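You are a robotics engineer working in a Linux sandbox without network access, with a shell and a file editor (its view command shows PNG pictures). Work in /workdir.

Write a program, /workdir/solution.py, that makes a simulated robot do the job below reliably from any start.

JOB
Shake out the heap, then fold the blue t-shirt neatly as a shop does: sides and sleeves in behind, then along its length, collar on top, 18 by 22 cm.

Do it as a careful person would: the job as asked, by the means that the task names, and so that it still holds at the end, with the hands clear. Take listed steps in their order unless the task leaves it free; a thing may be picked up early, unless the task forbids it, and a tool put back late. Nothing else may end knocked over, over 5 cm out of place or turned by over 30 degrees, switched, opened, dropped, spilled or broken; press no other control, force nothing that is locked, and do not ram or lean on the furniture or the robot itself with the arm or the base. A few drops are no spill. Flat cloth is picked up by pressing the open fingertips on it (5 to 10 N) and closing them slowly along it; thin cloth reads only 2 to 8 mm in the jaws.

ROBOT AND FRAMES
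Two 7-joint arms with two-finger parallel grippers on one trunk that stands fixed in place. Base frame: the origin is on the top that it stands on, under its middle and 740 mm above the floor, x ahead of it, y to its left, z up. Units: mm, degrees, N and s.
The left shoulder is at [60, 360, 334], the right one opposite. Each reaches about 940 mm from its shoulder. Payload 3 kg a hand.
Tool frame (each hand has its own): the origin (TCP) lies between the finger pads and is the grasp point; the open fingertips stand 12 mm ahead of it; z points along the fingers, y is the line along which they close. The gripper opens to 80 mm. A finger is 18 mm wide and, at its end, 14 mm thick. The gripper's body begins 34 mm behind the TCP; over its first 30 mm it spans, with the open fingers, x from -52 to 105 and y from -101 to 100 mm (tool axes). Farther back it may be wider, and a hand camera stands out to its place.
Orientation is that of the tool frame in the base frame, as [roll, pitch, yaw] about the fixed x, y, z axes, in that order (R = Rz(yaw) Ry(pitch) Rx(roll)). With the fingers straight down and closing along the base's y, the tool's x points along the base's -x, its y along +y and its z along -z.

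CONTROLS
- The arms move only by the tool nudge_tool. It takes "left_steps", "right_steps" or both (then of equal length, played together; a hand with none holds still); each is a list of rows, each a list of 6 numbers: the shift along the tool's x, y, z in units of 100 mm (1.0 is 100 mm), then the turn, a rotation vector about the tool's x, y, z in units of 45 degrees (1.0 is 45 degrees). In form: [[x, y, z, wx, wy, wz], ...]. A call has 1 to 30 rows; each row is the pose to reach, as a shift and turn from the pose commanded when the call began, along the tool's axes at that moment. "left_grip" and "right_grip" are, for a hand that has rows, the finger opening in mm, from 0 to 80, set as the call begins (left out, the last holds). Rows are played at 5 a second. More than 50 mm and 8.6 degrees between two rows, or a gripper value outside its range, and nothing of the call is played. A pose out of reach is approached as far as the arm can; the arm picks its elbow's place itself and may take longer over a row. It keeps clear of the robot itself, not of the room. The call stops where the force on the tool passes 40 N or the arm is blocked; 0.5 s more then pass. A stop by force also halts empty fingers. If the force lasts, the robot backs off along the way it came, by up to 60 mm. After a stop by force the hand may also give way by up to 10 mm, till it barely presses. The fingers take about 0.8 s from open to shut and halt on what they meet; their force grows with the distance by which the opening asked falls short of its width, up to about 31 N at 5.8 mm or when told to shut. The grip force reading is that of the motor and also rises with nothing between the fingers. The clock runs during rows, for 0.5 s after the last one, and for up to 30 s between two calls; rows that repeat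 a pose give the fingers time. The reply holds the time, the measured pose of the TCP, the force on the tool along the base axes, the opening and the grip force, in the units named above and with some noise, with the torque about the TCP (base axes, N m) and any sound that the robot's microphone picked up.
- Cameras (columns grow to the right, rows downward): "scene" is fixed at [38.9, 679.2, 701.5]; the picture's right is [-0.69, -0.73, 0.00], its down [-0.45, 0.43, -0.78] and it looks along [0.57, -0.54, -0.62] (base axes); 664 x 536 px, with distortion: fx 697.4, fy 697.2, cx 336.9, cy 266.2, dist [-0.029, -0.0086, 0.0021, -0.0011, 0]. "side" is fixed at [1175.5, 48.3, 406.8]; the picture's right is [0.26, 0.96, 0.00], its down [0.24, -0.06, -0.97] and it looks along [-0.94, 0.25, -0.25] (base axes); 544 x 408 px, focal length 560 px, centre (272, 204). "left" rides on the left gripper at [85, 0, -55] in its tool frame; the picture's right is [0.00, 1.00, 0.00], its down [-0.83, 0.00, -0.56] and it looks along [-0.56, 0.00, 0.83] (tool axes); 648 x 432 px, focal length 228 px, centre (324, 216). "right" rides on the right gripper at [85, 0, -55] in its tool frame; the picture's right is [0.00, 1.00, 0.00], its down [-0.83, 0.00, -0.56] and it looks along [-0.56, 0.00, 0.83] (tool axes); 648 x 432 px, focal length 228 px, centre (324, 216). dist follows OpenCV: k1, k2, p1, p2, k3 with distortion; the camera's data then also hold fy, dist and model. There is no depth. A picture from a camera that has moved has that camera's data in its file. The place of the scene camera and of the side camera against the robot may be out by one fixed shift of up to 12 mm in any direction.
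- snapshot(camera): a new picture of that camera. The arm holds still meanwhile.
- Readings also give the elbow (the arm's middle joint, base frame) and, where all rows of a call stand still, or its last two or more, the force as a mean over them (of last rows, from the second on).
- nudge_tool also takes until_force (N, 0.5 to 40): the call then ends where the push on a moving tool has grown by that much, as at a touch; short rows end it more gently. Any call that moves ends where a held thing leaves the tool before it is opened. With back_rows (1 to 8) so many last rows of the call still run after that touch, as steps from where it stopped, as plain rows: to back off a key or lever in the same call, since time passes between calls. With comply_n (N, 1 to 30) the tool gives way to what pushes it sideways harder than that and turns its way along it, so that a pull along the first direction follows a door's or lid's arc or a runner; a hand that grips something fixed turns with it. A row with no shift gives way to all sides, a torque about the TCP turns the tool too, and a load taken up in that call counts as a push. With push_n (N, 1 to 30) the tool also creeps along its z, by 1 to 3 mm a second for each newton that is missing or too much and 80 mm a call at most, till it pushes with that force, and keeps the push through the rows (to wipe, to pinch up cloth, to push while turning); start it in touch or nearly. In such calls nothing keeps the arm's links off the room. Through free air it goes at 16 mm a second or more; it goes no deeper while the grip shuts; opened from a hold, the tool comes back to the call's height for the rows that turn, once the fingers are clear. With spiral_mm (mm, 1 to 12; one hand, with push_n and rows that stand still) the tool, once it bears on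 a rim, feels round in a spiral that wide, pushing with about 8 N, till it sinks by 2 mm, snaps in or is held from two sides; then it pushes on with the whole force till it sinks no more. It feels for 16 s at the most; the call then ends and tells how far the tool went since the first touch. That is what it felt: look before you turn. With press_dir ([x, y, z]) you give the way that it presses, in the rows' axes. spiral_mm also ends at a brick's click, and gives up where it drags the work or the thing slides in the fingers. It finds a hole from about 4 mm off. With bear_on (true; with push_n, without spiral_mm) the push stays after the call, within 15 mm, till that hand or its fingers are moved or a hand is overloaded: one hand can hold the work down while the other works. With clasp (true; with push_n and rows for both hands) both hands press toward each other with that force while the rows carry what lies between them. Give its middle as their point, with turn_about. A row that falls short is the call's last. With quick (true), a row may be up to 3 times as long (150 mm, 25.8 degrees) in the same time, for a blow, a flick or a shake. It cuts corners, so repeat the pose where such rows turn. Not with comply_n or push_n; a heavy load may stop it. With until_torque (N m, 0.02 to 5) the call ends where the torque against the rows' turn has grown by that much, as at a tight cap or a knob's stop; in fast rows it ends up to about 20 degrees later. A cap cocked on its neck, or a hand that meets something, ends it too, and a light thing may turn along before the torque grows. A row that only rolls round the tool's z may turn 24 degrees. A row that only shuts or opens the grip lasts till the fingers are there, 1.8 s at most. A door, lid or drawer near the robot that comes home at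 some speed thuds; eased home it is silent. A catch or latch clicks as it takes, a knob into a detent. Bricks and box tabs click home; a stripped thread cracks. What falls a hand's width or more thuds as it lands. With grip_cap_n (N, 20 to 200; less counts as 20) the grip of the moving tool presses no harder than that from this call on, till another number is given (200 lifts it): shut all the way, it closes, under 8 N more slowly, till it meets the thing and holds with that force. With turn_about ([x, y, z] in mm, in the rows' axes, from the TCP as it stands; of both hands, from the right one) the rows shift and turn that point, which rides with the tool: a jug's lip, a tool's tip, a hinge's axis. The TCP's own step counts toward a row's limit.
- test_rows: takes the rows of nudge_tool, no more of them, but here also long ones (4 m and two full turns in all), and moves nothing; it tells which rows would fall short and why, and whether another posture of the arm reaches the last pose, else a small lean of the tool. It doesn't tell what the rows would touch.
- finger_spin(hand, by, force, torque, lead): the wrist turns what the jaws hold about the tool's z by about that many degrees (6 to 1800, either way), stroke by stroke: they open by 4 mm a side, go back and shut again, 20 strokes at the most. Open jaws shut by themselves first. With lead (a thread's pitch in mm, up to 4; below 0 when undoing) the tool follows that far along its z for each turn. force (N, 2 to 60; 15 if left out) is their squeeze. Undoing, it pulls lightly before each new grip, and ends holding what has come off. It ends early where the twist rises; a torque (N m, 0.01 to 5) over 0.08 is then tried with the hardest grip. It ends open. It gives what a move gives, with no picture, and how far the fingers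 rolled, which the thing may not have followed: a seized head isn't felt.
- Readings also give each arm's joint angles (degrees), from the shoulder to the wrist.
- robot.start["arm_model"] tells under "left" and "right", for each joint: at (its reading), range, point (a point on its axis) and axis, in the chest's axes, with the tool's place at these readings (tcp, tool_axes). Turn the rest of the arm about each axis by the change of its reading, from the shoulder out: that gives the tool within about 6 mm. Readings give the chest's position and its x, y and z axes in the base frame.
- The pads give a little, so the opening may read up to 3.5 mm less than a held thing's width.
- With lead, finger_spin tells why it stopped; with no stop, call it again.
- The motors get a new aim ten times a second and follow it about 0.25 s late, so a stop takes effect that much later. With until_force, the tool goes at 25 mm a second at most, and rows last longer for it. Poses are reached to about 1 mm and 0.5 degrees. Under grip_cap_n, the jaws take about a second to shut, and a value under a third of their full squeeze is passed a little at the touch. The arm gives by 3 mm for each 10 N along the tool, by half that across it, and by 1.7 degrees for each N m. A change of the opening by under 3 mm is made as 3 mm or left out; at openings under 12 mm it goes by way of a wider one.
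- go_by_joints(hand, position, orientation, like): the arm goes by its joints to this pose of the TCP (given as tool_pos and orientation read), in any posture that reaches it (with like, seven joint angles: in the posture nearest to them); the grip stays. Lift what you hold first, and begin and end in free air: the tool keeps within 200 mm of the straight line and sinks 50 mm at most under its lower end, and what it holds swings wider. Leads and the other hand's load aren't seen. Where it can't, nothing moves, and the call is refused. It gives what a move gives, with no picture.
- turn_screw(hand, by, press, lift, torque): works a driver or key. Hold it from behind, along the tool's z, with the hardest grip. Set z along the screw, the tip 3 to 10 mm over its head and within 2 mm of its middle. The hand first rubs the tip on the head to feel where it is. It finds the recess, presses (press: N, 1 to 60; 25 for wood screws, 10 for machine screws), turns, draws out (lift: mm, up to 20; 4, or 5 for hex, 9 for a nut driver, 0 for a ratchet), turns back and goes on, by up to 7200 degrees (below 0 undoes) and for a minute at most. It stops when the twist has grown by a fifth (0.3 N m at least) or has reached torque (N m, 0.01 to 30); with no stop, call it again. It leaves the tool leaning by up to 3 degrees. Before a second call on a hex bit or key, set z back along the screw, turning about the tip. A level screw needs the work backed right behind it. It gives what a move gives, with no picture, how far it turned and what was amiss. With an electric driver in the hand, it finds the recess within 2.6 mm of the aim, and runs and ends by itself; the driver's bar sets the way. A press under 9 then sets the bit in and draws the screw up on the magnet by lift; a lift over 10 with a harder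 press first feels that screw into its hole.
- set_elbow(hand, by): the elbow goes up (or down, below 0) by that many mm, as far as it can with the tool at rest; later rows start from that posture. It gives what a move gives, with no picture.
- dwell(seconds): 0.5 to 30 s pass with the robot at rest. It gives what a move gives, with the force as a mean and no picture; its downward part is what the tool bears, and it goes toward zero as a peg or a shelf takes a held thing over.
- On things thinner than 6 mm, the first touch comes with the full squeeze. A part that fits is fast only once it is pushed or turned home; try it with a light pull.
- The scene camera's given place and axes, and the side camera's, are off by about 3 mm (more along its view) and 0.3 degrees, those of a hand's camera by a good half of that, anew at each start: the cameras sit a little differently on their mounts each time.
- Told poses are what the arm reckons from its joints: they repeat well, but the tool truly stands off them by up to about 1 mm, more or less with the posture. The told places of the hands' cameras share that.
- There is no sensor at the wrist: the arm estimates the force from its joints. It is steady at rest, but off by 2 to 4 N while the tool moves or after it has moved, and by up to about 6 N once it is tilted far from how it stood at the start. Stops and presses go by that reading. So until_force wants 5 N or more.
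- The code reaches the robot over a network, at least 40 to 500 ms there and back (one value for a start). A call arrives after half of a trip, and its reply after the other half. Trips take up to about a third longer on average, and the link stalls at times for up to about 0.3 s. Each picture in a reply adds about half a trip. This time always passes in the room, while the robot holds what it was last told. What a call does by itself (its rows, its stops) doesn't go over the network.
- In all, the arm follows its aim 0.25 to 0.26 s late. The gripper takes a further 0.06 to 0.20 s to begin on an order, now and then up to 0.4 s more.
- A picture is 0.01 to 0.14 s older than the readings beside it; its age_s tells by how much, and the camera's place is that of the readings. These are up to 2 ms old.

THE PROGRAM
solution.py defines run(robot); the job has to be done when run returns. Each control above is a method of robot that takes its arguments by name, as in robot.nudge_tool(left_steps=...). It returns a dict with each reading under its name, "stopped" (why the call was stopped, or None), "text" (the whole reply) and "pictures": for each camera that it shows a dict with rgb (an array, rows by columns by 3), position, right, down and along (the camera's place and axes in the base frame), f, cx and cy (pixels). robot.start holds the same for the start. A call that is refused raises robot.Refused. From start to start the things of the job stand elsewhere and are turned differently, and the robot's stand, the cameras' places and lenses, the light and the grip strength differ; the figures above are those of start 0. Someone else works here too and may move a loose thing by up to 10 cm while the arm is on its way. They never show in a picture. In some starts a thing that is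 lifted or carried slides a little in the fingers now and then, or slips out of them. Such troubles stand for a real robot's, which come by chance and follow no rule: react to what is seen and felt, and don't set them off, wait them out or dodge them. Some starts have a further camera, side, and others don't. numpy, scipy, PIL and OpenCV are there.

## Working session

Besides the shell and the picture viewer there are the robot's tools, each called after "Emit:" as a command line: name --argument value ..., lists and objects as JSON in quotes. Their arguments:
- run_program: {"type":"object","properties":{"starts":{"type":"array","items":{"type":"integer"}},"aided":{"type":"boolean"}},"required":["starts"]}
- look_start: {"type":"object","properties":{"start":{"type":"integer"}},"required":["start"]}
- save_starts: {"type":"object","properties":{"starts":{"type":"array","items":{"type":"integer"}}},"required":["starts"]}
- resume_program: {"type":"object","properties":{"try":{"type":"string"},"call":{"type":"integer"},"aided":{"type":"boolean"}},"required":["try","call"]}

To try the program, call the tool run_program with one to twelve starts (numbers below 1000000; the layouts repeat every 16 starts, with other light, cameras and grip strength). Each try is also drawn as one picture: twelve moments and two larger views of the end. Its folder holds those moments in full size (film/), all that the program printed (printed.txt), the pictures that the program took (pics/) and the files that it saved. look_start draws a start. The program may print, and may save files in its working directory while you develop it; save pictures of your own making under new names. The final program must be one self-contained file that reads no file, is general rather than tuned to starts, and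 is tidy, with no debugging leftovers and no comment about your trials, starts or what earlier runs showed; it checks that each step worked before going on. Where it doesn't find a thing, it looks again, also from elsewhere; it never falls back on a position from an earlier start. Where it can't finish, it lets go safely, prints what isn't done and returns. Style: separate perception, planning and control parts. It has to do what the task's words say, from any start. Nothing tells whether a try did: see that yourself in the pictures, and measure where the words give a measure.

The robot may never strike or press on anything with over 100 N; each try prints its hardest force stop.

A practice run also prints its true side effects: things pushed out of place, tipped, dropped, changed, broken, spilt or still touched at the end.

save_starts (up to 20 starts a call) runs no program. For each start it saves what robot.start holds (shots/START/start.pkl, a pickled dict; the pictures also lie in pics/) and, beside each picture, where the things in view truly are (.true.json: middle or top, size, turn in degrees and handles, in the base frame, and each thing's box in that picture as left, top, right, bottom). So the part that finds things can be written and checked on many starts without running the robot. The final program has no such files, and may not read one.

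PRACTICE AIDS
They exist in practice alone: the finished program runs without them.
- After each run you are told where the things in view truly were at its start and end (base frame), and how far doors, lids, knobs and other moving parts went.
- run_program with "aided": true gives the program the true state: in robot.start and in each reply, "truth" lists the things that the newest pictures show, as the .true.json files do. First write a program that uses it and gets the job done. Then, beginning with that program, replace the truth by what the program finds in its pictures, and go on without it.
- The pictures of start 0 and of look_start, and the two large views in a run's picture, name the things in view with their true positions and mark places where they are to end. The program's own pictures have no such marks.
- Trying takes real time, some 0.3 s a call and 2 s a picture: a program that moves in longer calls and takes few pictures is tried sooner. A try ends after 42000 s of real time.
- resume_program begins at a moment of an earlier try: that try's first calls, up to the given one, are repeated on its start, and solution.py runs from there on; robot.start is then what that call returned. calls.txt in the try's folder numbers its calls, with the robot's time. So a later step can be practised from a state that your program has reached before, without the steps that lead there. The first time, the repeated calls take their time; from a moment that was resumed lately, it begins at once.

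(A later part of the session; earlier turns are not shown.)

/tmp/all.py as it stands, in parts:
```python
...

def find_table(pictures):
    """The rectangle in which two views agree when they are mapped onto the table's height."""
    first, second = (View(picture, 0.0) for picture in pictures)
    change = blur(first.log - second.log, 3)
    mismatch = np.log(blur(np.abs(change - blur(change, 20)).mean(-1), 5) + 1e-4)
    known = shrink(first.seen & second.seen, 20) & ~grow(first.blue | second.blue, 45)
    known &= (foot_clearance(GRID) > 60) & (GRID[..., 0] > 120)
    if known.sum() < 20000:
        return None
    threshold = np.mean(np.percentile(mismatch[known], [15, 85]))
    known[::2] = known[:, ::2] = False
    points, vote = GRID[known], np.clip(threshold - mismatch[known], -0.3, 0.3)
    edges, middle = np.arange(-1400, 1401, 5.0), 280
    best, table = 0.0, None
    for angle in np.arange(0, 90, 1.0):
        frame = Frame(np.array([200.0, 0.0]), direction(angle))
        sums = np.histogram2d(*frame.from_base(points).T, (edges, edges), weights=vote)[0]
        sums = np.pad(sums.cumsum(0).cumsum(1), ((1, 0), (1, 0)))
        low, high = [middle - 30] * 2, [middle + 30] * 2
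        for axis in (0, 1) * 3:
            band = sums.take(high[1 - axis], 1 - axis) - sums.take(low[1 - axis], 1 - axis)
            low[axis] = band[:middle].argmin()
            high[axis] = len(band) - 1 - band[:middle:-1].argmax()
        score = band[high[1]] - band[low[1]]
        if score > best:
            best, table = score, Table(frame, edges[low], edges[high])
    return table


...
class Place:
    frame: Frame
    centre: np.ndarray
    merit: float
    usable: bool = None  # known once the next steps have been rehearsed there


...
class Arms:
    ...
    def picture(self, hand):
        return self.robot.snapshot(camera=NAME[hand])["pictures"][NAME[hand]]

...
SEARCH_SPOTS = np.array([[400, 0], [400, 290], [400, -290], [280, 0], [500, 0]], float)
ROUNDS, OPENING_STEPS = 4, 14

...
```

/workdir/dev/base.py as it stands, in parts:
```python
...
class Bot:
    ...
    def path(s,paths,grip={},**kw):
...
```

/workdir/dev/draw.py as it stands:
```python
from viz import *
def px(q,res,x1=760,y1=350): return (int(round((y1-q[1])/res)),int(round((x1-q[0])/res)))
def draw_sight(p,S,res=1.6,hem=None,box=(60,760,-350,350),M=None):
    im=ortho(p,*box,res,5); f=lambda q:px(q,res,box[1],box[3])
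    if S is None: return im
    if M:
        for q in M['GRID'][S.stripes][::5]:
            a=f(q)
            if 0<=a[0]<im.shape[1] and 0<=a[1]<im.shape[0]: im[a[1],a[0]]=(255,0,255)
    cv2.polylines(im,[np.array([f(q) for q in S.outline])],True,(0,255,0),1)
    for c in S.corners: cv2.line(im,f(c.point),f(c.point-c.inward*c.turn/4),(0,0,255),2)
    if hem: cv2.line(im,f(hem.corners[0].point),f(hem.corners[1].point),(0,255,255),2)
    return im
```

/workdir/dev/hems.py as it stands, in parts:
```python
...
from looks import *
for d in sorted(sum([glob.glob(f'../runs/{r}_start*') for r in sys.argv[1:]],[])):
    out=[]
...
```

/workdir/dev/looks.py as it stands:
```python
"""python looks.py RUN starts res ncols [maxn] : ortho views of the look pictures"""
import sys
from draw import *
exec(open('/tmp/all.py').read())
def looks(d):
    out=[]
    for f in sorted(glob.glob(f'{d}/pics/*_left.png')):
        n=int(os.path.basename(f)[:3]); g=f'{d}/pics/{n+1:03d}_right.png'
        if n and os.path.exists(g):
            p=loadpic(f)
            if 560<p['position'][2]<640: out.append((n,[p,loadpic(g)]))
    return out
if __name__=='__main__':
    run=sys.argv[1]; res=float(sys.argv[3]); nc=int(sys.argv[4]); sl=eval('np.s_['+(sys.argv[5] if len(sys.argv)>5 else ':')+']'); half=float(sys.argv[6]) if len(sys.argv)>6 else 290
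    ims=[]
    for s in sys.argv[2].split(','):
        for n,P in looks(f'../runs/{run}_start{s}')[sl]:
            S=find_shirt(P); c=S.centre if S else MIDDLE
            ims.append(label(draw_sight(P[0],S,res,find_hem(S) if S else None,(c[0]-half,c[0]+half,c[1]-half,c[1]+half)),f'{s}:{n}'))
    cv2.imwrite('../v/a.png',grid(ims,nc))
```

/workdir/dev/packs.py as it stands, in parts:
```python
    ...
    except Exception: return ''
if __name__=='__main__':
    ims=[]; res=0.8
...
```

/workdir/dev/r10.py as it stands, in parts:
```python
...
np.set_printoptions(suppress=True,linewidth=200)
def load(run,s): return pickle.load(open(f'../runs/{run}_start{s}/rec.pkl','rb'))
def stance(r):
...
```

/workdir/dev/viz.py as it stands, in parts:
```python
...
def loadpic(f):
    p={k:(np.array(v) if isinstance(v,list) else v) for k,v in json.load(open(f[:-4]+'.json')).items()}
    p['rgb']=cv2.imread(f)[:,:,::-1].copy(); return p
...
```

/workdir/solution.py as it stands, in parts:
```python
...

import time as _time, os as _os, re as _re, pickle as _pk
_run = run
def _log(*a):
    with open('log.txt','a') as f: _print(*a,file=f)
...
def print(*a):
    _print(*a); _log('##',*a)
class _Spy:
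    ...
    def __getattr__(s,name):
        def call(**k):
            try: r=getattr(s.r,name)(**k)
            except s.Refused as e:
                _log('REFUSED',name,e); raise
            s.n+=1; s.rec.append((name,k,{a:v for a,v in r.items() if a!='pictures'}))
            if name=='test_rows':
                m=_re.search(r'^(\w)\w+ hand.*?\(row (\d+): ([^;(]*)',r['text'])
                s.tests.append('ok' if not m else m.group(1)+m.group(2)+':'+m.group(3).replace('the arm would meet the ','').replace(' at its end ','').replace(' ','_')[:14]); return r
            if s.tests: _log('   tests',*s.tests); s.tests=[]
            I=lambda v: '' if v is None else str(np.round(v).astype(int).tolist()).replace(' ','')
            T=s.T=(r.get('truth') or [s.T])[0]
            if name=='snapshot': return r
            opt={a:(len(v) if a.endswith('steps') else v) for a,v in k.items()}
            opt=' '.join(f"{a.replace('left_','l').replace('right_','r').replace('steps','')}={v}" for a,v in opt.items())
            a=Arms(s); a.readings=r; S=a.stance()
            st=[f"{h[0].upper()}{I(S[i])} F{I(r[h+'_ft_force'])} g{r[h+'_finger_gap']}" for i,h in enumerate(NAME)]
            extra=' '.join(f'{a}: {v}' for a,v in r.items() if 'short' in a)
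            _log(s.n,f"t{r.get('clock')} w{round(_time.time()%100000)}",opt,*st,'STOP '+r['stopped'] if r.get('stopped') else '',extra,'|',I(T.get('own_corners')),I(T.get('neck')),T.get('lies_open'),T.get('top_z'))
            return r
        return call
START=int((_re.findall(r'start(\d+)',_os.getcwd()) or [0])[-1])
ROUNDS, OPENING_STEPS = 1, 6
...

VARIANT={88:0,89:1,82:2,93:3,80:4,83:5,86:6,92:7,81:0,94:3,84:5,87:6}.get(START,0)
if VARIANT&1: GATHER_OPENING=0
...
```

```bash
cd /workdir/dev; cp /tmp/all.py old12/all13.py; cat > replay.py <<'E'
"""python replay.py DIR : runs the try's own solution.py on its recorded replies, showing the rehearsals"""
import sys,pickle,glob,os,re,json,numpy as np
from draw import loadpic
d=os.path.abspath('../runs/'+sys.argv[1]); rec=pickle.load(open(d+'/rec.pkl','rb'))
src=open(d+'/solution.py').read(); main,shim=src.split('\n\nimport time as _time')
G={'__name__':'sol'}; exec(main,G); G['START']=int(re.findall(r'start(\d+)',d)[-1])
if 'VARIANT=' in shim: exec(shim[shim.index('VARIANT='):],G)
G['ROUNDS'],G['OPENING_STEPS']=1,6
pics=sorted(f for f in glob.glob(d+'/pics/*.png') if not os.path.basename(f).startswith('000'))
class End(BaseException): pass
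class R:
    class Refused(Exception): pass
    def __init__(s):
        s.i=0; s.start=pickle.load(open(f"../shots/{G['START']%16}/start.pkl",'rb')); s.snaps=0
    def __getattr__(s,name):
        def call(**k):
            if s.i>=len(rec): raise End
            n,a,r=rec[s.i]; s.i+=1
            assert n==name,(s.i,n,name)
            r=dict(r)
            if name=='snapshot':
                f=[f for f in SN if f.endswith(k['camera']+'.png')]
                r['pictures']={k['camera']:loadpic(SN[s.snaps])}; s.snaps+=1
            s.last=r; return r
        return call
SN=pics
I=lambda v:str(np.round(v).astype(int).tolist()).replace(' ','')
def trace(show):
    A=G['Arms']; fs=A.first_short
    def first_short(self,path):
        k=fs(self,path); f=sys._getframe(1)
        if f.f_code.co_name=='rehearse':
            plan=f.f_locals['plan']; who=[]; g=f.f_back
            while g and g.f_code.co_name!='do': who.append(g.f_code.co_name); g=g.f_back
            show(self,plan,path,k,len(f.f_locals['ways'][0]),who)
        return k
    A.first_short=first_short
def show(arms,plan,path,k,nw,who):
    m=re.search(r'^(\w)\w+ hand.*?\(row (\d+): ([^;(]*)',arms.robot.last['text'])
    pl=plan.place
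    print(arms.robot.i,'/'.join(w for w in who if w[0]!='<')[:24],'place',(I(pl.centre),round(G['heading'](pl.frame.along))) if pl else '', 'slack %d'%plan.slack,'pinch',I(plan.path[1,:,[0,1,3]].T),
          'ok' if k is None else f'k={k-nw} {m.group(1)} {m.group(3)[-22:]} at {I(path[k])}')
if __name__=='__main__':
    trace(show); r=R()
    try: G['run'](r)
    except End: pass
E
ls ../runs/013_start89/pics | head -12; ls ../shots | tr '\n' ' '; timeout 400 python replay.py 013_start89 2>&1 | head -95 | cut -c1-210
```

```text
000_left.json
000_left.png
000_right.json
000_right.png
000_scene.json
000_scene.png
000_side.json
000_side.png
003_left.json
003_left.png
004_right.json
004_right.png
0 1 10 11 12 13 14 15 2 3 4 5 6 7 8 9 Traceback (most recent call last):
  File "/workdir/dev/replay.py", line 6, in <module>
    G={'__name__':'sol'}; exec(main,G); G['START']=int(re.findall(r'start(\d+)',d)[-1])
                          ~~~~^^^^^^^^
  File "<string>", line 471, in <module>
    return wrap(cls)
    return _process_class(cls, init, repr, eq, order, unsafe_hash,
                          frozen, match_args, kw_only, slots,
                          weakref_slot)
    and _is_type(type, cls, dataclasses, dataclasses.KW_ONLY,
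        ~~~~~~~~^^^^^^^^^^^^^^^^^^^^^^^^^^^^^^^^^^^^^^^^^^^^^
                 _is_kw_only))):
                 ^^^^^^^^^^^^
    ns = sys.modules.get(cls.__module__).__dict__
         ^^^^^^^^^^^^^^^^^^^^^^^^^^^^^^^^^^^^^^^^
AttributeError: 'NoneType' object has no attribute '__dict__'. Did you mean: '__dir__'?
```

```bash
cd /workdir/dev; sed -i "s/G={'__name__':'sol'}/G={'__name__':'__main__'}/" replay.py; timeout 400 python replay.py 013_start89 2>&1 | head -95 | cut -c1-200
```

```text
9 open_out place ('[394,0]', 180) slack 22 pinch [[251,107,-93],[360,-78,121]] ok
Shaking the heap out by two corners
27 can_fold_at/choose_hem_l place  slack 5 pinch [[139,75,-105],[139,-75,105]] ok
28 can_fold_at/choose_hem_l place  slack 31 pinch [[526,144,0],[202,197,180]] ok
29 can_fold_at/choose_hem_l place  slack 31 pinch [[202,-197,-180],[526,-145,0]] ok
30 can_fold_at/rehearse/cho place  slack -7 pinch [[421,-140,-158],[283,-198,8]] k=7 r  meet the robot's body at [[264,274,42,-158,12,-18],[101,207,42,23,12,18]]
31 can_fold_at/rehearse/cho place  slack -12 pinch [[421,-140,22],[283,-198,23]] k=7 r  meet the robot's body at [[264,274,42,22,-36,0],[101,207,42,23,12,18]]
32 can_fold_at/rehearse/cho place  slack -7 pinch [[421,-140,-158],[283,-198,23]] k=4 l uld meet the other arm at [[329,116,163,-158,12,0],[167,49,163,8,0,0]]
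33 can_fold_at/rehearse/cho place  slack -12 pinch [[421,-140,22],[283,-198,23]] k=7 r  meet the robot's body at [[264,274,42,22,-24,0],[101,207,42,23,12,18]]
34 can_fold_at/rehearse/cho place  slack -7 pinch [[421,-140,-172],[283,-198,8]] k=7 r  meet the robot's body at [[264,274,42,-158,12,-18],[101,207,42,23,12,18]]
35 can_fold_at/rehearse/cho place  slack -7 pinch [[283,198,-8],[421,140,158]] k=-1 l uld meet the other arm at [[283,198,150,-8,-12,0],[421,140,150,158,12,0]]
36 can_fold_at/rehearse/cho place  slack -7 pinch [[283,198,-8],[421,140,158]] k=-1 l uld meet the other arm at [[283,198,150,-8,-12,0],[421,140,150,158,12,0]]
37 can_fold_at/rehearse/cho place  slack -7 pinch [[283,198,-8],[421,140,158]] k=-1 l uld meet the other arm at [[283,198,150,-8,-12,0],[421,140,150,158,12,0]]
38 can_fold_at/rehearse/cho place  slack -7 pinch [[283,198,-8],[421,140,158]] k=-1 l uld meet the other arm at [[283,198,150,-8,-12,0],[421,140,150,158,12,0]]
39 can_fold_at/rehearse/cho place  slack -7 pinch [[283,198,-8],[421,140,158]] k=-1 l uld meet the other arm at [[283,198,150,-8,-12,0],[421,140,150,158,12,0]]
40 can_fold_at/rehearse/cho place  slack -7 pinch [[283,198,-8],[421,140,158]] k=-1 l uld meet the other arm at [[283,198,150,-8,-12,0],[421,140,150,158,12,0]]
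41 can_fold_at/rehearse/cho place  slack -7 pinch [[283,198,-8],[421,140,158]] k=-1 l uld meet the other arm at [[283,198,150,-8,-12,0],[421,140,150,158,12,0]]
42 can_fold_at/rehearse/cho place  slack -7 pinch [[283,198,-8],[421,140,158]] k=-1 l uld meet the other arm at [[283,198,150,-8,-12,0],[421,140,150,158,12,0]]
43 can_fold_at/rehearse/cho place  slack -12 pinch [[283,198,-23],[421,140,-23]] k=4 l  meet the robot's body at [[167,-49,163,-23,0,0],[329,-116,163,-23,-36,0]]
44 can_fold_at/rehearse/cho place  slack -10 pinch [[283,198,-23],[421,140,158]] k=-1 l uld meet the other arm at [[283,198,150,-23,-12,0],[421,140,150,158,12,0]]
45 can_fold_at/rehearse/cho place  slack -10 pinch [[283,198,-23],[421,140,158]] k=-1 l uld meet the other arm at [[283,198,150,-23,-12,0],[421,140,150,158,12,0]]
46 can_fold_at/rehearse/cho place  slack -10 pinch [[283,198,-23],[421,140,158]] k=-1 l uld meet the other arm at [[283,198,150,-23,-12,0],[421,140,150,158,12,0]]
47 can_fold_at/rehearse/cho place  slack -10 pinch [[283,198,-23],[421,140,158]] k=7 l  meet the robot's body at [[101,-207,42,-23,0,-18],[264,-274,42,158,12,18]]
48 can_fold_at/rehearse/cho place  slack -12 pinch [[283,198,-23],[421,140,-23]] k=4 l  meet the robot's body at [[167,-49,163,-23,0,0],[329,-116,163,-23,-36,0]]
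49 can_fold_at/rehearse/cho place  slack 6 pinch [[397,223,0],[247,223,0]] k=9 r uld meet the other arm at [[410,-220,150,0,-36,0],[350,-430,430,0,0,0]]
50 can_fold_at/rehearse/cho place  slack 6 pinch [[397,223,0],[247,223,0]] ok
51 can_fold_at/rehearse/cho place  slack 26 pinch [[519,160,-90],[466,-164,90]] ok
52 can_fold_at/rehearse/cho place  slack 1 pinch [[125,160,-90],[178,-164,90]] ok
53 choose_hem_lay/open_out place ('[322,40]', 90) slack -16 pinch [[281,128,-183],[268,-134,-3]] k=5 r the arm is stretched at [[191,290,560,-90,0,0],[453,290,560,90,12,-18]]
54 can_fold_at/rehearse/cho place  slack 6 pinch [[247,-223,0],[397,-223,0]] k=9 l uld meet the other arm at [[350,430,430,0,0,0],[410,220,150,0,-36,0]]
55 can_fold_at/rehearse/cho place  slack 6 pinch [[247,-223,0],[397,-223,0]] k=9 l uld meet the other arm at [[350,430,430,0,0,0],[350,-430,430,0,0,0]]
56 can_fold_at/rehearse/cho place  slack 6 pinch [[247,-223,0],[397,-223,0]] ok
57 can_fold_at/rehearse/cho place  slack 1 pinch [[178,164,-90],[125,-160,90]] ok
58 can_fold_at/rehearse/cho place  slack 26 pinch [[467,164,-90],[519,-160,90]] ok
59 choose_hem_lay/open_out place ('[322,-40]', -90) slack -16 pinch [[281,128,-3],[268,-134,177]] k=5 l the arm is stretched at [[453,-290,560,-90,12,18],[191,-290,560,90,0,0]]
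60 can_fold_at/rehearse/cho place  slack -13 pinch [[92,4,-210],[198,-102,135]] k=0 r  meet the robot's body at [[92,4,13,-210,12,0],[198,-102,13,135,12,0]]
61 can_fold_at/rehearse/cho place  slack -13 pinch [[92,4,-210],[198,-102,135]] k=0 l  meet the robot's body at [[92,4,13,-210,12,0],[198,-102,13,135,12,0]]
62 can_fold_at/rehearse/cho place  slack -13 pinch [[92,4,-210],[198,-102,135]] k=0 r  meet the robot's body at [[92,4,13,-210,12,0],[198,-102,13,135,12,0]]
63 can_fold_at/rehearse/cho place  slack -29 pinch [[92,4,-45],[198,-102,135]] k=0 r  meet the robot's body at [[92,4,13,-45,-12,0],[198,-102,13,135,12,0]]
64 can_fold_at/rehearse/cho place  slack -29 pinch [[92,4,-45],[198,-102,135]] k=0 r  meet the robot's body at [[92,4,13,-45,-12,0],[198,-102,13,135,12,0]]
65 can_fold_at/rehearse/cho place  slack -13 pinch [[198,102,-135],[92,-4,210]] k=0 l  meet the robot's body at [[198,102,13,-135,12,0],[92,-4,13,210,12,0]]
66 can_fold_at/rehearse/cho place  slack -13 pinch [[198,102,-150],[92,-4,210]] k=0 l  meet the robot's body at [[198,102,13,-150,12,0],[92,-4,13,210,12,0]]
67 can_fold_at/rehearse/cho place  slack -13 pinch [[198,102,-150],[92,-4,210]] k=0 l  meet the robot's body at [[198,102,13,-150,12,0],[92,-4,13,210,12,0]]
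68 can_fold_at/rehearse/cho place  slack -29 pinch [[198,102,-135],[92,-4,45]] k=0 l  meet the robot's body at [[198,102,13,-135,12,0],[92,-4,13,45,-12,0]]
69 can_fold_at/rehearse/cho place  slack -21 pinch [[92,-4,-150],[198,102,45]] k=9 l uld meet the other arm at [[396,-326,150,-150,-24,0],[350,-430,430,0,0,0]]
70 can_fold_at/rehearse/cho place  slack -21 pinch [[92,-4,-150],[198,102,45]] k=9 l uld meet the other arm at [[350,430,430,0,0,0],[350,-430,430,0,0,0]]
71 can_fold_at/rehearse/cho place  slack -21 pinch [[92,-4,-150],[198,102,45]] k=9 l uld meet the other arm at [[350,430,430,0,0,0],[520,-202,150,45,-36,0]]
72 choose_hem_lay/open_out place ('[322,-40]', -90) slack -16 pinch [[281,128,-3],[268,-134,177]] k=5 l uld meet the other arm at [[453,-290,560,-90,12,18],[191,-290,560,90,-12,0]]
73 choose_hem_lay/open_out place ('[322,40]', 90) slack -16 pinch [[281,128,-203],[268,-134,-3]] k=5 l uld meet the other arm at [[191,290,560,-90,-24,0],[453,290,560,90,12,-18]]
74 can_fold_at/rehearse/cho place  slack 2 pinch [[305,278,23],[167,220,8]] k=0 r  meet the robot's body at [[305,278,13,23,-24,0],[167,220,13,8,0,0]]
75 can_fold_at/rehearse/cho place  slack 0 pinch [[305,278,23],[167,220,8]] k=0 r  meet the robot's body at [[305,278,13,23,-24,0],[167,220,13,8,0,0]]
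76 can_fold_at/rehearse/cho place  slack 0 pinch [[305,278,23],[167,220,8]] k=0 r  meet the robot's body at [[305,278,13,23,-24,0],[167,220,13,8,0,0]]
77 can_fold_at/rehearse/cho place  slack -2 pinch [[305,278,-158],[167,220,8]] k=0 l uld meet the other arm at [[305,278,13,-158,12,0],[167,220,13,8,12,0]]
78 can_fold_at/rehearse/cho place  slack -8 pinch [[305,278,-158],[167,220,22]] k=0 l uld meet the other arm at [[305,278,13,-158,12,0],[167,220,13,22,12,0]]
79 can_fold_at/rehearse/cho place  slack 2 pinch [[167,-220,-7],[305,-278,-22]] k=0 l  meet the robot's body at [[167,-220,13,-7,0,0],[305,-278,13,-22,-24,0]]
80 can_fold_at/rehearse/cho place  slack 2 pinch [[167,-220,-7],[305,-278,-22]] k=0 l  meet the robot's body at [[167,-220,13,-7,0,0],[305,-278,13,-22,-24,0]]
81 can_fold_at/rehearse/cho place  slack 0 pinch [[167,-220,-7],[305,-278,-22]] k=0 l  meet the robot's body at [[167,-220,13,-7,0,0],[305,-278,13,-22,-24,0]]
82 can_fold_at/rehearse/cho place  slack -2 pinch [[167,-220,-7],[305,-278,158]] k=0 l  meet the robot's body at [[167,-220,13,-7,12,0],[305,-278,13,158,12,0]]
83 can_fold_at/rehearse/cho place  slack -2 pinch [[167,-220,-7],[305,-278,158]] k=0 l  meet the robot's body at [[167,-220,13,-7,12,0],[305,-278,13,158,12,0]]
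84 can_fold_at/rehearse/cho place  slack -20 pinch [[84,79,-82],[142,-59,112]] k=1 l uld meet the other arm at [[104,95,102,-82,-12,0],[167,-56,102,112,0,18]]
85 can_fold_at/rehearse/cho place  slack -20 pinch [[84,79,-82],[142,-59,112]] k=0 r uld meet the other arm at [[84,79,13,-82,0,0],[142,-59,13,112,12,0]]
86 can_fold_at/rehearse/cho place  slack -20 pinch [[84,79,-82],[142,-59,112]] k=0 r uld meet the other arm at [[84,79,13,-82,0,0],[142,-59,13,112,12,0]]
87 can_fold_at/rehearse/cho place  slack -20 pinch [[142,59,-112],[84,-79,82]] ok
88 can_fold_at/rehearse/cho place  slack 20 pinch [[247,148,-22],[526,-25,-23]] ok
89 can_fold_at/rehearse/cho place  slack -4 pinch [[96,-216,-222],[415,-292,-22]] k=0 l  meet the robot's body at [[96,-216,13,-222,-24,0],[415,-292,13,-22,0,0]]
90 can_fold_at/rehearse/cho place  slack -4 pinch [[96,-216,-222],[415,-292,158]] k=0 l  meet the robot's body at [[96,-216,13,-222,-24,0],[415,-292,13,158,0,0]]
91 can_fold_at/rehearse/cho place  slack -4 pinch [[96,-216,-222],[415,-292,-22]] k=-1 l uld meet the other arm at [[96,-216,150,-222,-24,0],[415,-292,150,-22,12,0]]
92 can_fold_at/rehearse/cho place  slack -4 pinch [[96,-216,-222],[415,-292,-22]] k=-1 l uld meet the other arm at [[96,-216,150,-222,-24,0],[415,-292,150,-22,12,0]]
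93 can_fold_at/rehearse/cho place  slack -4 pinch [[96,-216,-222],[415,-292,-22]] k=-1 l uld meet the other arm at [[96,-216,150,-222,-24,0],[415,-292,150,-22,12,0]]
94 can_fold_at/rehearse/cho place  slack -4 pinch [[96,-216,-222],[415,-292,-22]] k=-1 l uld meet the other arm at [[96,-216,150,-222,-24,0],[415,-292,150,-22,12,0]]
95 can_fold_at/rehearse/cho place  slack -4 pinch [[96,-216,-222],[415,-292,-22]] k=0 l  meet the robot's body at [[96,-216,13,-222,-24,0],[415,-292,13,-22,-12,0]]
96 can_fold_at/rehearse/cho place  slack -4 pinch [[96,-216,-222],[415,-292,158]] k=0 l  meet the robot's body at [[96,-216,13,-222,-24,0],[415,-292,13,158,12,0]]
97 can_fold_at/rehearse/cho place  slack -20 pinch [[505,35,-90],[505,-115,90]] k=7 l  meet the robot's body at [[62,48,42,-90,12,-18],[62,-128,42,90,-24,0]]
98 can_fold_at/rehearse/cho place  slack -20 pinch [[505,35,-90],[505,-115,90]] k=7 l  meet the robot's body at [[62,48,42,-90,12,-18],[62,-128,42,90,-24,0]]
99 can_fold_at/rehearse/cho place  slack -20 pinch [[505,35,-90],[505,-115,90]] k=7 l  meet the robot's body at [[62,48,42,-90,12,-18],[62,-128,42,105,-24,0]]
100 open_out place ('[394,0]', 180) slack 22 pinch [[278,132,-47],[523,-231,104]] ok
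Shaking the heap out by two corners
118 open_out place ('[394,0]', 180) slack 21 pinch [[272,102,-42],[520,-229,72]] ok
Shaking the heap out by two corners
139 choose_hem_lay/open_out place ('[322,40]', 90) slack -16 pinch [[280,128,-180],[279,-150,0]] k=5 r the arm is stretched at [[183,290,560,-90,0,0],[461,290,560,90,12,-18]]
140 choose_hem_lay/open_out place ('[322,-40]', -90) slack -16 pinch [[280,128,0],[279,-150,180]] k=5 l uld meet the other arm at [[461,-290,560,-90,12,18],[183,-290,560,90,0,0]]
141 choose_hem_lay/open_out place ('[322,-40]', -90) slack -16 pinch [[280,128,0],[279,-150,180]] k=5 l uld meet the other arm at [[461,-290,560,-90,12,18],[183,-290,560,90,-12,0]]
142 choose_hem_lay/open_out place ('[322,40]', 90) slack -16 pinch [[280,128,-180],[279,-150,0]] k=5 l uld meet the other arm at [[183,290,560,-90,-24,0],[461,290,560,90,12,-18]]
143 open_out place ('[394,0]', 180) slack 22 pinch [[276,131,-48],[530,-216,89]] ok
Shaking the heap out by two corners
164 open_out place ('[394,0]', 180) slack 22 pinch [[277,60,-14],[525,-227,91]] ok
Shaking the heap out by two corners
184 choose_hem_lay/open_out place ('[322,40]', 90) slack -16 pinch [[262,117,-177],[277,-158,3]] k=5 r the arm is stretched at [[184,290,560,-90,0,0],[460,290,560,90,12,-18]]
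185 choose_hem_lay/open_out place ('[322,-40]', -90) slack -16 pinch [[262,117,3],[277,-158,183]] k=5 l the arm is stretched at [[460,-290,560,-90,12,18],[184,-290,560,90,0,0]]
186 choose_hem_lay/open_out place ('[322,-40]', -90) slack -16 pinch [[262,117,3],[277,-158,183]] k=5 l uld meet the other arm at [[460,-290,560,-90,12,18],[184,-290,560,90,-12,0]]
187 choose_hem_lay/open_out place ('[322,40]', 90) slack -16 pinch [[262,117,-177],[277,-158,3]] k=5 l uld meet the other arm at [[184,290,560,-90,-24,0],[460,290,560,90,12,-18]]
188 open_out place ('[394,0]', 180) slack 22 pinch [[522,210,-110],[274,-163,46]] ok
Shaking the heap out by two corners
The shirt is not folded as asked: the shirt could not be laid flat
```

```bash
cd /workdir/dev; grep -n "HEM_GRIP, \|descent = " ../runs/010_start64/solution.py ../runs/008_start57/solution.py | cut -c1-250; timeout 400 python replay.py 013_start93 2>&1 | cut -c1-200 | head -40; sed -n '/by its hem/,/Folding/p' ../runs/013_start93/log.txt | cut -c1-230; sed -n '/by its hem/,/heap/p' ../runs/013_start84/log.txt | head -14| cut -c1-230
```

```text
../runs/010_start64/solution.py:667:    descent = np.array([(drop, hang_height), *np.linspace((drop - 20, drop - 30), (60, 60), 4), (15, TOUCH)])
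../runs/010_start64/solution.py:699:    return plan_lay(places, lambda frame: [lay_tracks(pinches, frame, HEM_GRIP, SHIRT_LENGTH - 5, 560.0, 0.0, 20.0)])
../runs/008_start57/solution.py:638:    descent = np.array([(drop, hang_height), *np.linspace((drop - 20, drop - 30), (60, 60), 4), (15, TOUCH)])
../runs/008_start57/solution.py:672:    return best_lay(places, lambda frame: [lay_tracks(pinches, frame, HEM_GRIP, SHIRT_LENGTH - 5, 560.0, 0.0, 20.0)])
9 open_out place ('[410,0]', 180) slack 23 pinch [[346,321,-90],[466,139,127]] k=-1 l uld meet the other arm at [[346,321,150,-90,-36,0],[466,139,150,127,12,0]]
10 open_out place ('[410,0]', 180) slack 23 pinch [[346,321,-90],[466,139,127]] k=-1 l uld meet the other arm at [[346,321,150,-90,-36,0],[466,139,150,127,12,0]]
11 open_out place ('[410,0]', 180) slack 23 pinch [[346,321,-90],[466,139,127]] k=-1 l uld meet the other arm at [[346,321,150,-90,-36,0],[466,139,150,127,12,0]]
12 open_out place ('[410,0]', 180) slack 23 pinch [[346,321,-90],[466,139,127]] k=-1 l uld meet the other arm at [[346,321,150,-90,-36,0],[466,139,150,127,12,0]]
13 open_out place ('[410,0]', 0) slack 24 pinch [[346,321,-90],[466,139,127]] k=-1 l uld meet the other arm at [[346,321,150,-90,-36,0],[466,139,150,127,12,0]]
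14 open_out place ('[410,0]', 0) slack 24 pinch [[346,321,-90],[466,139,127]] k=-1 l uld meet the other arm at [[346,321,150,-90,-36,0],[466,139,150,127,12,0]]
15 open_out place ('[410,0]', 0) slack 24 pinch [[346,321,-90],[466,139,127]] k=-1 l uld meet the other arm at [[346,321,150,-90,-36,0],[466,139,150,127,12,0]]
16 open_out place ('[410,0]', 0) slack 24 pinch [[346,321,-90],[466,139,127]] k=-1 l uld meet the other arm at [[346,321,150,-90,-36,0],[466,139,150,127,12,0]]
17 open_out place ('[354,0]', -158) slack 22 pinch [[346,321,-90],[466,139,127]] k=-1 l uld meet the other arm at [[346,321,150,-90,-36,0],[466,139,150,127,12,0]]
18 open_out place ('[354,0]', -158) slack 22 pinch [[346,321,-90],[466,139,127]] k=-1 l uld meet the other arm at [[346,321,150,-90,-36,0],[466,139,150,127,12,0]]
19 open_out place ('[354,0]', -158) slack 22 pinch [[346,321,-90],[466,139,127]] k=-1 l uld meet the other arm at [[346,321,150,-90,-36,0],[466,139,150,127,12,0]]
20 open_out place ('[354,0]', -158) slack 22 pinch [[346,321,-90],[466,139,127]] k=-1 l uld meet the other arm at [[346,321,150,-90,-36,0],[466,139,150,127,12,0]]
21 open_out place ('[410,0]', 180) slack 24 pinch [[346,321,-90],[466,139,127]] ok
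Shaking the heap out by two corners
39 can_fold_at/choose_hem_l place  slack 18 pinch [[207,-220,-22],[345,-278,158]] k=0 l  meet the robot's body at [[207,-220,13,-22,12,0],[345,-278,13,158,12,0]]
40 can_fold_at/choose_hem_l place  slack 22 pinch [[207,-220,-8],[345,-278,-22]] ok
41 can_fold_at/choose_hem_l place  slack -2 pinch [[291,164,-112],[118,-115,88]] ok
42 can_fold_at/choose_hem_l place  slack 47 pinch [[558,53,-112],[482,-266,68]] ok
43 can_fold_at/rehearse/cho place  slack -3 pinch [[545,75,-90],[545,-75,90]] ok
44 can_fold_at/rehearse/cho place  slack 36 pinch [[158,-144,-180],[482,-197,0]] ok
45 can_fold_at/rehearse/cho place  slack 36 pinch [[482,197,0],[158,144,180]] ok
46 choose_hem_lay/open_out place ('[362,0]', 0) slack 10 pinch [[294,101,4],[314,-175,4]] ok
Shaking the shirt out by its hem
Folding a side in
65 choose_fold/fold_side/fo place  slack 23 pinch [[418,189,1],[142,141,181]] ok
Folding a side in
84 choose_fold/fold_side/fo place  slack 23 pinch [[146,-141,-179],[442,-191,1]] ok
Folding the collar end over
103 choose_fold/fold_length place  slack -10 pinch [[531,91,-86],[541,-61,94]] k=8 l uld meet the other arm at [[84,79,150,-86,-20,-18],[95,-97,150,94,-20,-18]]
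104 choose_fold/fold_length place  slack -10 pinch [[531,91,-86],[541,-61,94]] k=6 l uld meet the other arm at [[164,84,42,-101,-12,0],[175,-92,42,94,0,18]]
105 choose_fold/fold_length place  slack -10 pinch [[531,91,-86],[541,-61,79]] k=8 l uld meet the other arm at [[84,79,150,-86,-20,-18],[95,-97,150,94,-20,-18]]
106 choose_fold/fold_length place  slack -10 pinch [[531,91,-86],[541,-61,109]] k=8 l uld meet the other arm at [[84,79,150,-86,-20,18],[95,-97,150,94,-20,18]]
107 choose_fold/fold_length place  slack -10 pinch [[531,91,-71],[541,-61,79]] k=8 l uld meet the other arm at [[84,79,150,-86,-20,-18],[95,-97,150,94,-20,-18]]
108 choose_fold/fold_length place  slack -10 pinch [[531,91,-71],[541,-61,109]] k=8 l uld meet the other arm at [[84,79,150,-86,-20,-18],[95,-97,150,94,-20,-18]]
109 choose_fold/fold_length place  slack -10 pinch [[531,91,-101],[541,-61,79]] k=8 l uld meet the other arm at [[84,79,150,-86,-20,-18],[95,-97,150,94,-20,-18]]
110 choose_fold/fold_length place  slack -16 pinch [[531,91,-86],[541,-61,94]] k=8 l uld meet the other arm at [[84,79,150,-86,-20,-18],[95,-97,150,94,-20,-18]]
111 choose_fold/fold_length place  slack -18 pinch [[531,91,-86],[541,-61,94]] k=9 l joint 2, 4 at its end  at [[350,430,430,0,0,0],[350,-430,430,0,0,0]]
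112 choose_fold/fold_length place  slack -18 pinch [[531,91,-86],[541,-61,94]] k=9 l joint 2, 4 at its end  at [[350,430,430,0,0,0],[95,-97,150,94,-12,0]]
113 choose_fold/fold_length place  slack -18 pinch [[531,91,-86],[541,-61,94]] k=10 l joint 2, 4 at its end  at [[350,430,430,0,0,0],[350,-430,430,0,0,0]]
114 choose_fold/fold_length place  slack -18 pinch [[531,91,-71],[541,-61,94]] k=9 l joint 2, 4 at its end  at [[350,430,430,0,0,0],[350,-430,430,0,0,0]]
## Shaking the shirt out by its hem
   tests l5:robot's_body ok ok ok ok ok ok ok ok
48 t78.2 w69571 l=10 r=10 lgrip=40 rgrip=40 L[294,101,149,4,0,0] F[0,-1,1] g40.4 R[314,-174,150,4,-12,0] F[-2,0,1] g40.4   | [[302,-190,2],[287,108,2],[534,218,13],[546,-221,19]] [429,-10,6] 0.67 30.0
51 t80.8 w69585 l=5 r=5 lgrip=40 rgrip=40 L[294,101,27,4,0,0] F[1,-1,1] g40.4 R[314,-175,27,4,-12,0] F[-1,2,2] g40.4   | [[302,-190,2],[287,108,2],[534,218,14],[546,-221,19]] [429,-10,6] 0.67 30.0
52 t82.3 w69608 l=4 r=4 push_n=8.0 L[294,100,21,4,0,0] F[-1,-1,1] g40.4 R[313,-175,23,4,-12,0] F[-2,0,2] g40.4   | [[302,-190,2],[287,108,2],[534,218,14],[546,-221,19]] [429,-10,6] 0.67 30.0
53 t84.5 w69676 l=1 r=1 push_n=8.0 lgrip=0 rgrip=0 L[294,101,19,5,0,0] F[1,0,7] g2.4 R[313,-175,20,4,-12,0] F[-1,-1,8] g2.4   | [[302,-186,2],[283,103,1],[534,218,14],[547,-221,19]] [429,-11,6] 0.65 30.0
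54 t88.9 w69800 l=18 r=18 L[612,139,559,0,0,0] F[0,-1,1] g2.4 R[613,-135,557,0,0,0] F[-2,0,1] g2.4   | [[604,-146,536],[601,140,538],[621,174,227],[620,-191,241]] [648,11,149] 0.19 554.0
55 t89.9 w69822 l=1 r=1 L[612,138,560,0,0,0] F[1,-1,0] g2.4 R[612,-139,560,0,0,0] F[-3,0,-1] g2.4   | [[603,-149,539],[601,139,539],[602,167,229],[610,-198,246]] [628,7,151] 0.17 557.0
56 t92.5 w69890 l=8 r=8 quick=True L[611,138,490,0,0,0] F[1,0,0] g2.4 R[611,-139,490,0,0,0] F[-2,0,2] g2.4   | [[603,-150,469],[601,139,469],[598,147,159],[597,-168,167]] [633,4,76] 0.15 488.0
57 t97.0 w69995 l=18 r=18 L[156,143,28,0,-36,0] F[-1,0,1] g2.4 R[158,-137,26,0,-36,0] F[-2,0,2] g2.4   | [[139,-146,13],[136,146,18],[436,172,8],[440,-165,11]] [560,12,2] 0.92 35.0
58 t98.3 w70030 l=1 r=1 lgrip=32 rgrip=32 L[156,143,28,0,-36,0] F[-1,0,0] g32.4 R[158,-137,26,0,-36,0] F[-2,0,2] g32.4   | [[137,-157,3],[136,153,3],[436,172,8],[440,-165,11]] [560,12,2] 0.92 35.0
59 t100.0 w70040 l=3 r=3 L[157,143,149,0,-36,0] F[-1,0,0] g32.4 R[158,-137,149,0,-36,0] F[-2,0,1] g32.4   | [[137,-157,3],[136,153,3],[436,172,8],[440,-165,11]] [560,12,2] 0.92 35.0
   tests ok
61 t103.2 w70050 l=11 r=11 L[413,151,520,0,-18,0] F[1,0,2] g32.4 R[413,-149,521,0,-18,0] F[-3,-2,2] g32.4   | [[137,-157,3],[136,153,3],[436,172,8],[440,-165,11]] [560,12,2] 0.92 35.0
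62 t104.8 w70056 hand=left by=20.592771203705297 L[412,150,520,0,-18,0] F[0,2,1] g32.4 R[412,-149,520,0,-18,0] F[-2,-2,2] g32.4   | [[137,-157,3],[136,153,3],[436,172,8],[440,-165,11]] [560,12,2] 0.92 35.0
## Folding a side in
## Shaking the shirt out by its hem
   tests ok ok ok ok ok ok ok ok
35 t57.6 w69394 l=22 r=22 lgrip=40 rgrip=40 L[303,147,165,-3,-12,0] F[1,0,1] g40.0 R[286,-120,165,169,10,0] F[2,2,1] g40.0   | [[269,-123,2],[282,157,2],[544,220,3],[515,-236,8]] [435,-3,6] 0.66 32.0
36 t58.5 w69397 l=1 r=1 lgrip=40 rgrip=40 L[294,147,150,-3,-12,0] F[1,0,1] g40.0 R[278,-118,150,177,12,0] F[1,2,1] g40.0   | [[269,-123,2],[282,157,2],[544,220,3],[515,-236,8]] [435,-3,6] 0.66 32.0
39 t60.4 w69413 l=5 r=5 lgrip=40 rgrip=40 L[295,146,26,-4,-12,0] F[1,0,1] g40.0 R[279,-117,27,177,12,0] F[0,-1,2] g40.0   | [[268,-122,2],[282,157,2],[544,220,3],[515,-236,8]] [435,-3,6] 0.66 32.0
40 t61.7 w69442 l=4 r=4 push_n=8.0 L[292,146,19,-4,-12,0] F[1,1,1] g40.0 R[278,-117,22,177,12,0] F[1,0,2] g40.0   | [[267,-120,2],[282,157,2],[544,220,3],[515,-236,8]] [435,-3,6] 0.66 32.0
41 t67.3 w69578 l=1 r=1 push_n=8.0 lgrip=0 rgrip=0 L[292,146,18,-4,-12,0] F[2,-2,8] g2.9 R[277,-116,17,177,12,0] F[2,-1,7] g3.6   | [[266,-115,1],[288,157,5],[543,221,3],[513,-232,8]] [434,0,6] 0.65 32.0
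42 t71.6 w69697 l=18 r=18 L[498,228,558,44,0,0] F[0,-1,0] g2.9 R[682,38,557,203,-24,0] F[-1,1,0] g3.6   | [[682,39,536],[490,233,543],[481,256,241],[741,13,258]] [656,170,179] 0.22 565.0
43 t72.5 w69716 l=1 r=1 until_force=5.5 L[493,232,560,44,0,0] F[2,-1,0] g2.9 R[685,35,560,204,-24,0] F[-2,2,0] g3.6   | [[685,36,538],[485,237,545],[466,250,243],[725,2,260]] [634,149,179] 0.17 567.0
44 t75.1 w69779 l=8 r=8 quick=True L[493,233,492,44,0,0] F[2,-2,0] g2.9 R[686,34,489,204,-24,0] F[-2,3,2] g3.6   | [[685,35,468],[485,238,477],[470,254,171],[702,17,184]] [628,148,106] 0.18 499.0
45 t79.7 w69896 l=18 r=18 L[166,-82,27,24,0,0] F[4,-1,-1] g2.9 R[358,-284,29,204,12,0] F[-1,2,1] g3.6   | [[347,-289,12],[160,-75,12],[354,129,7],[592,-95,5]] [556,88,2] 0.9 35.0
46 t80.8 w69921 l=1 r=1 lgrip=32 rgrip=32 L[165,-81,26,24,0,0] F[0,1,0] g32.0 R[358,-284,29,204,12,0] F[1,1,1] g31.7   | [[331,-278,2],[154,-69,8],[354,130,7],[587,-99,5]] [556,88,2] 0.9 34.0
47 t82.8 w69938 l=3 r=3 L[164,-81,150,24,0,0] F[0,0,-1] g32.0 R[359,-283,150,204,12,0] F[2,-1,1] g31.7   | [[331,-278,2],[154,-69,8],[354,130,7],[587,-99,5]] [556,88,2] 0.9 34.0
   tests ok
```

```bash
cd /workdir/dev; python looks.py 013 84,87,92 1.5 4 "0:4" 270
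```

```text
(no output)
```

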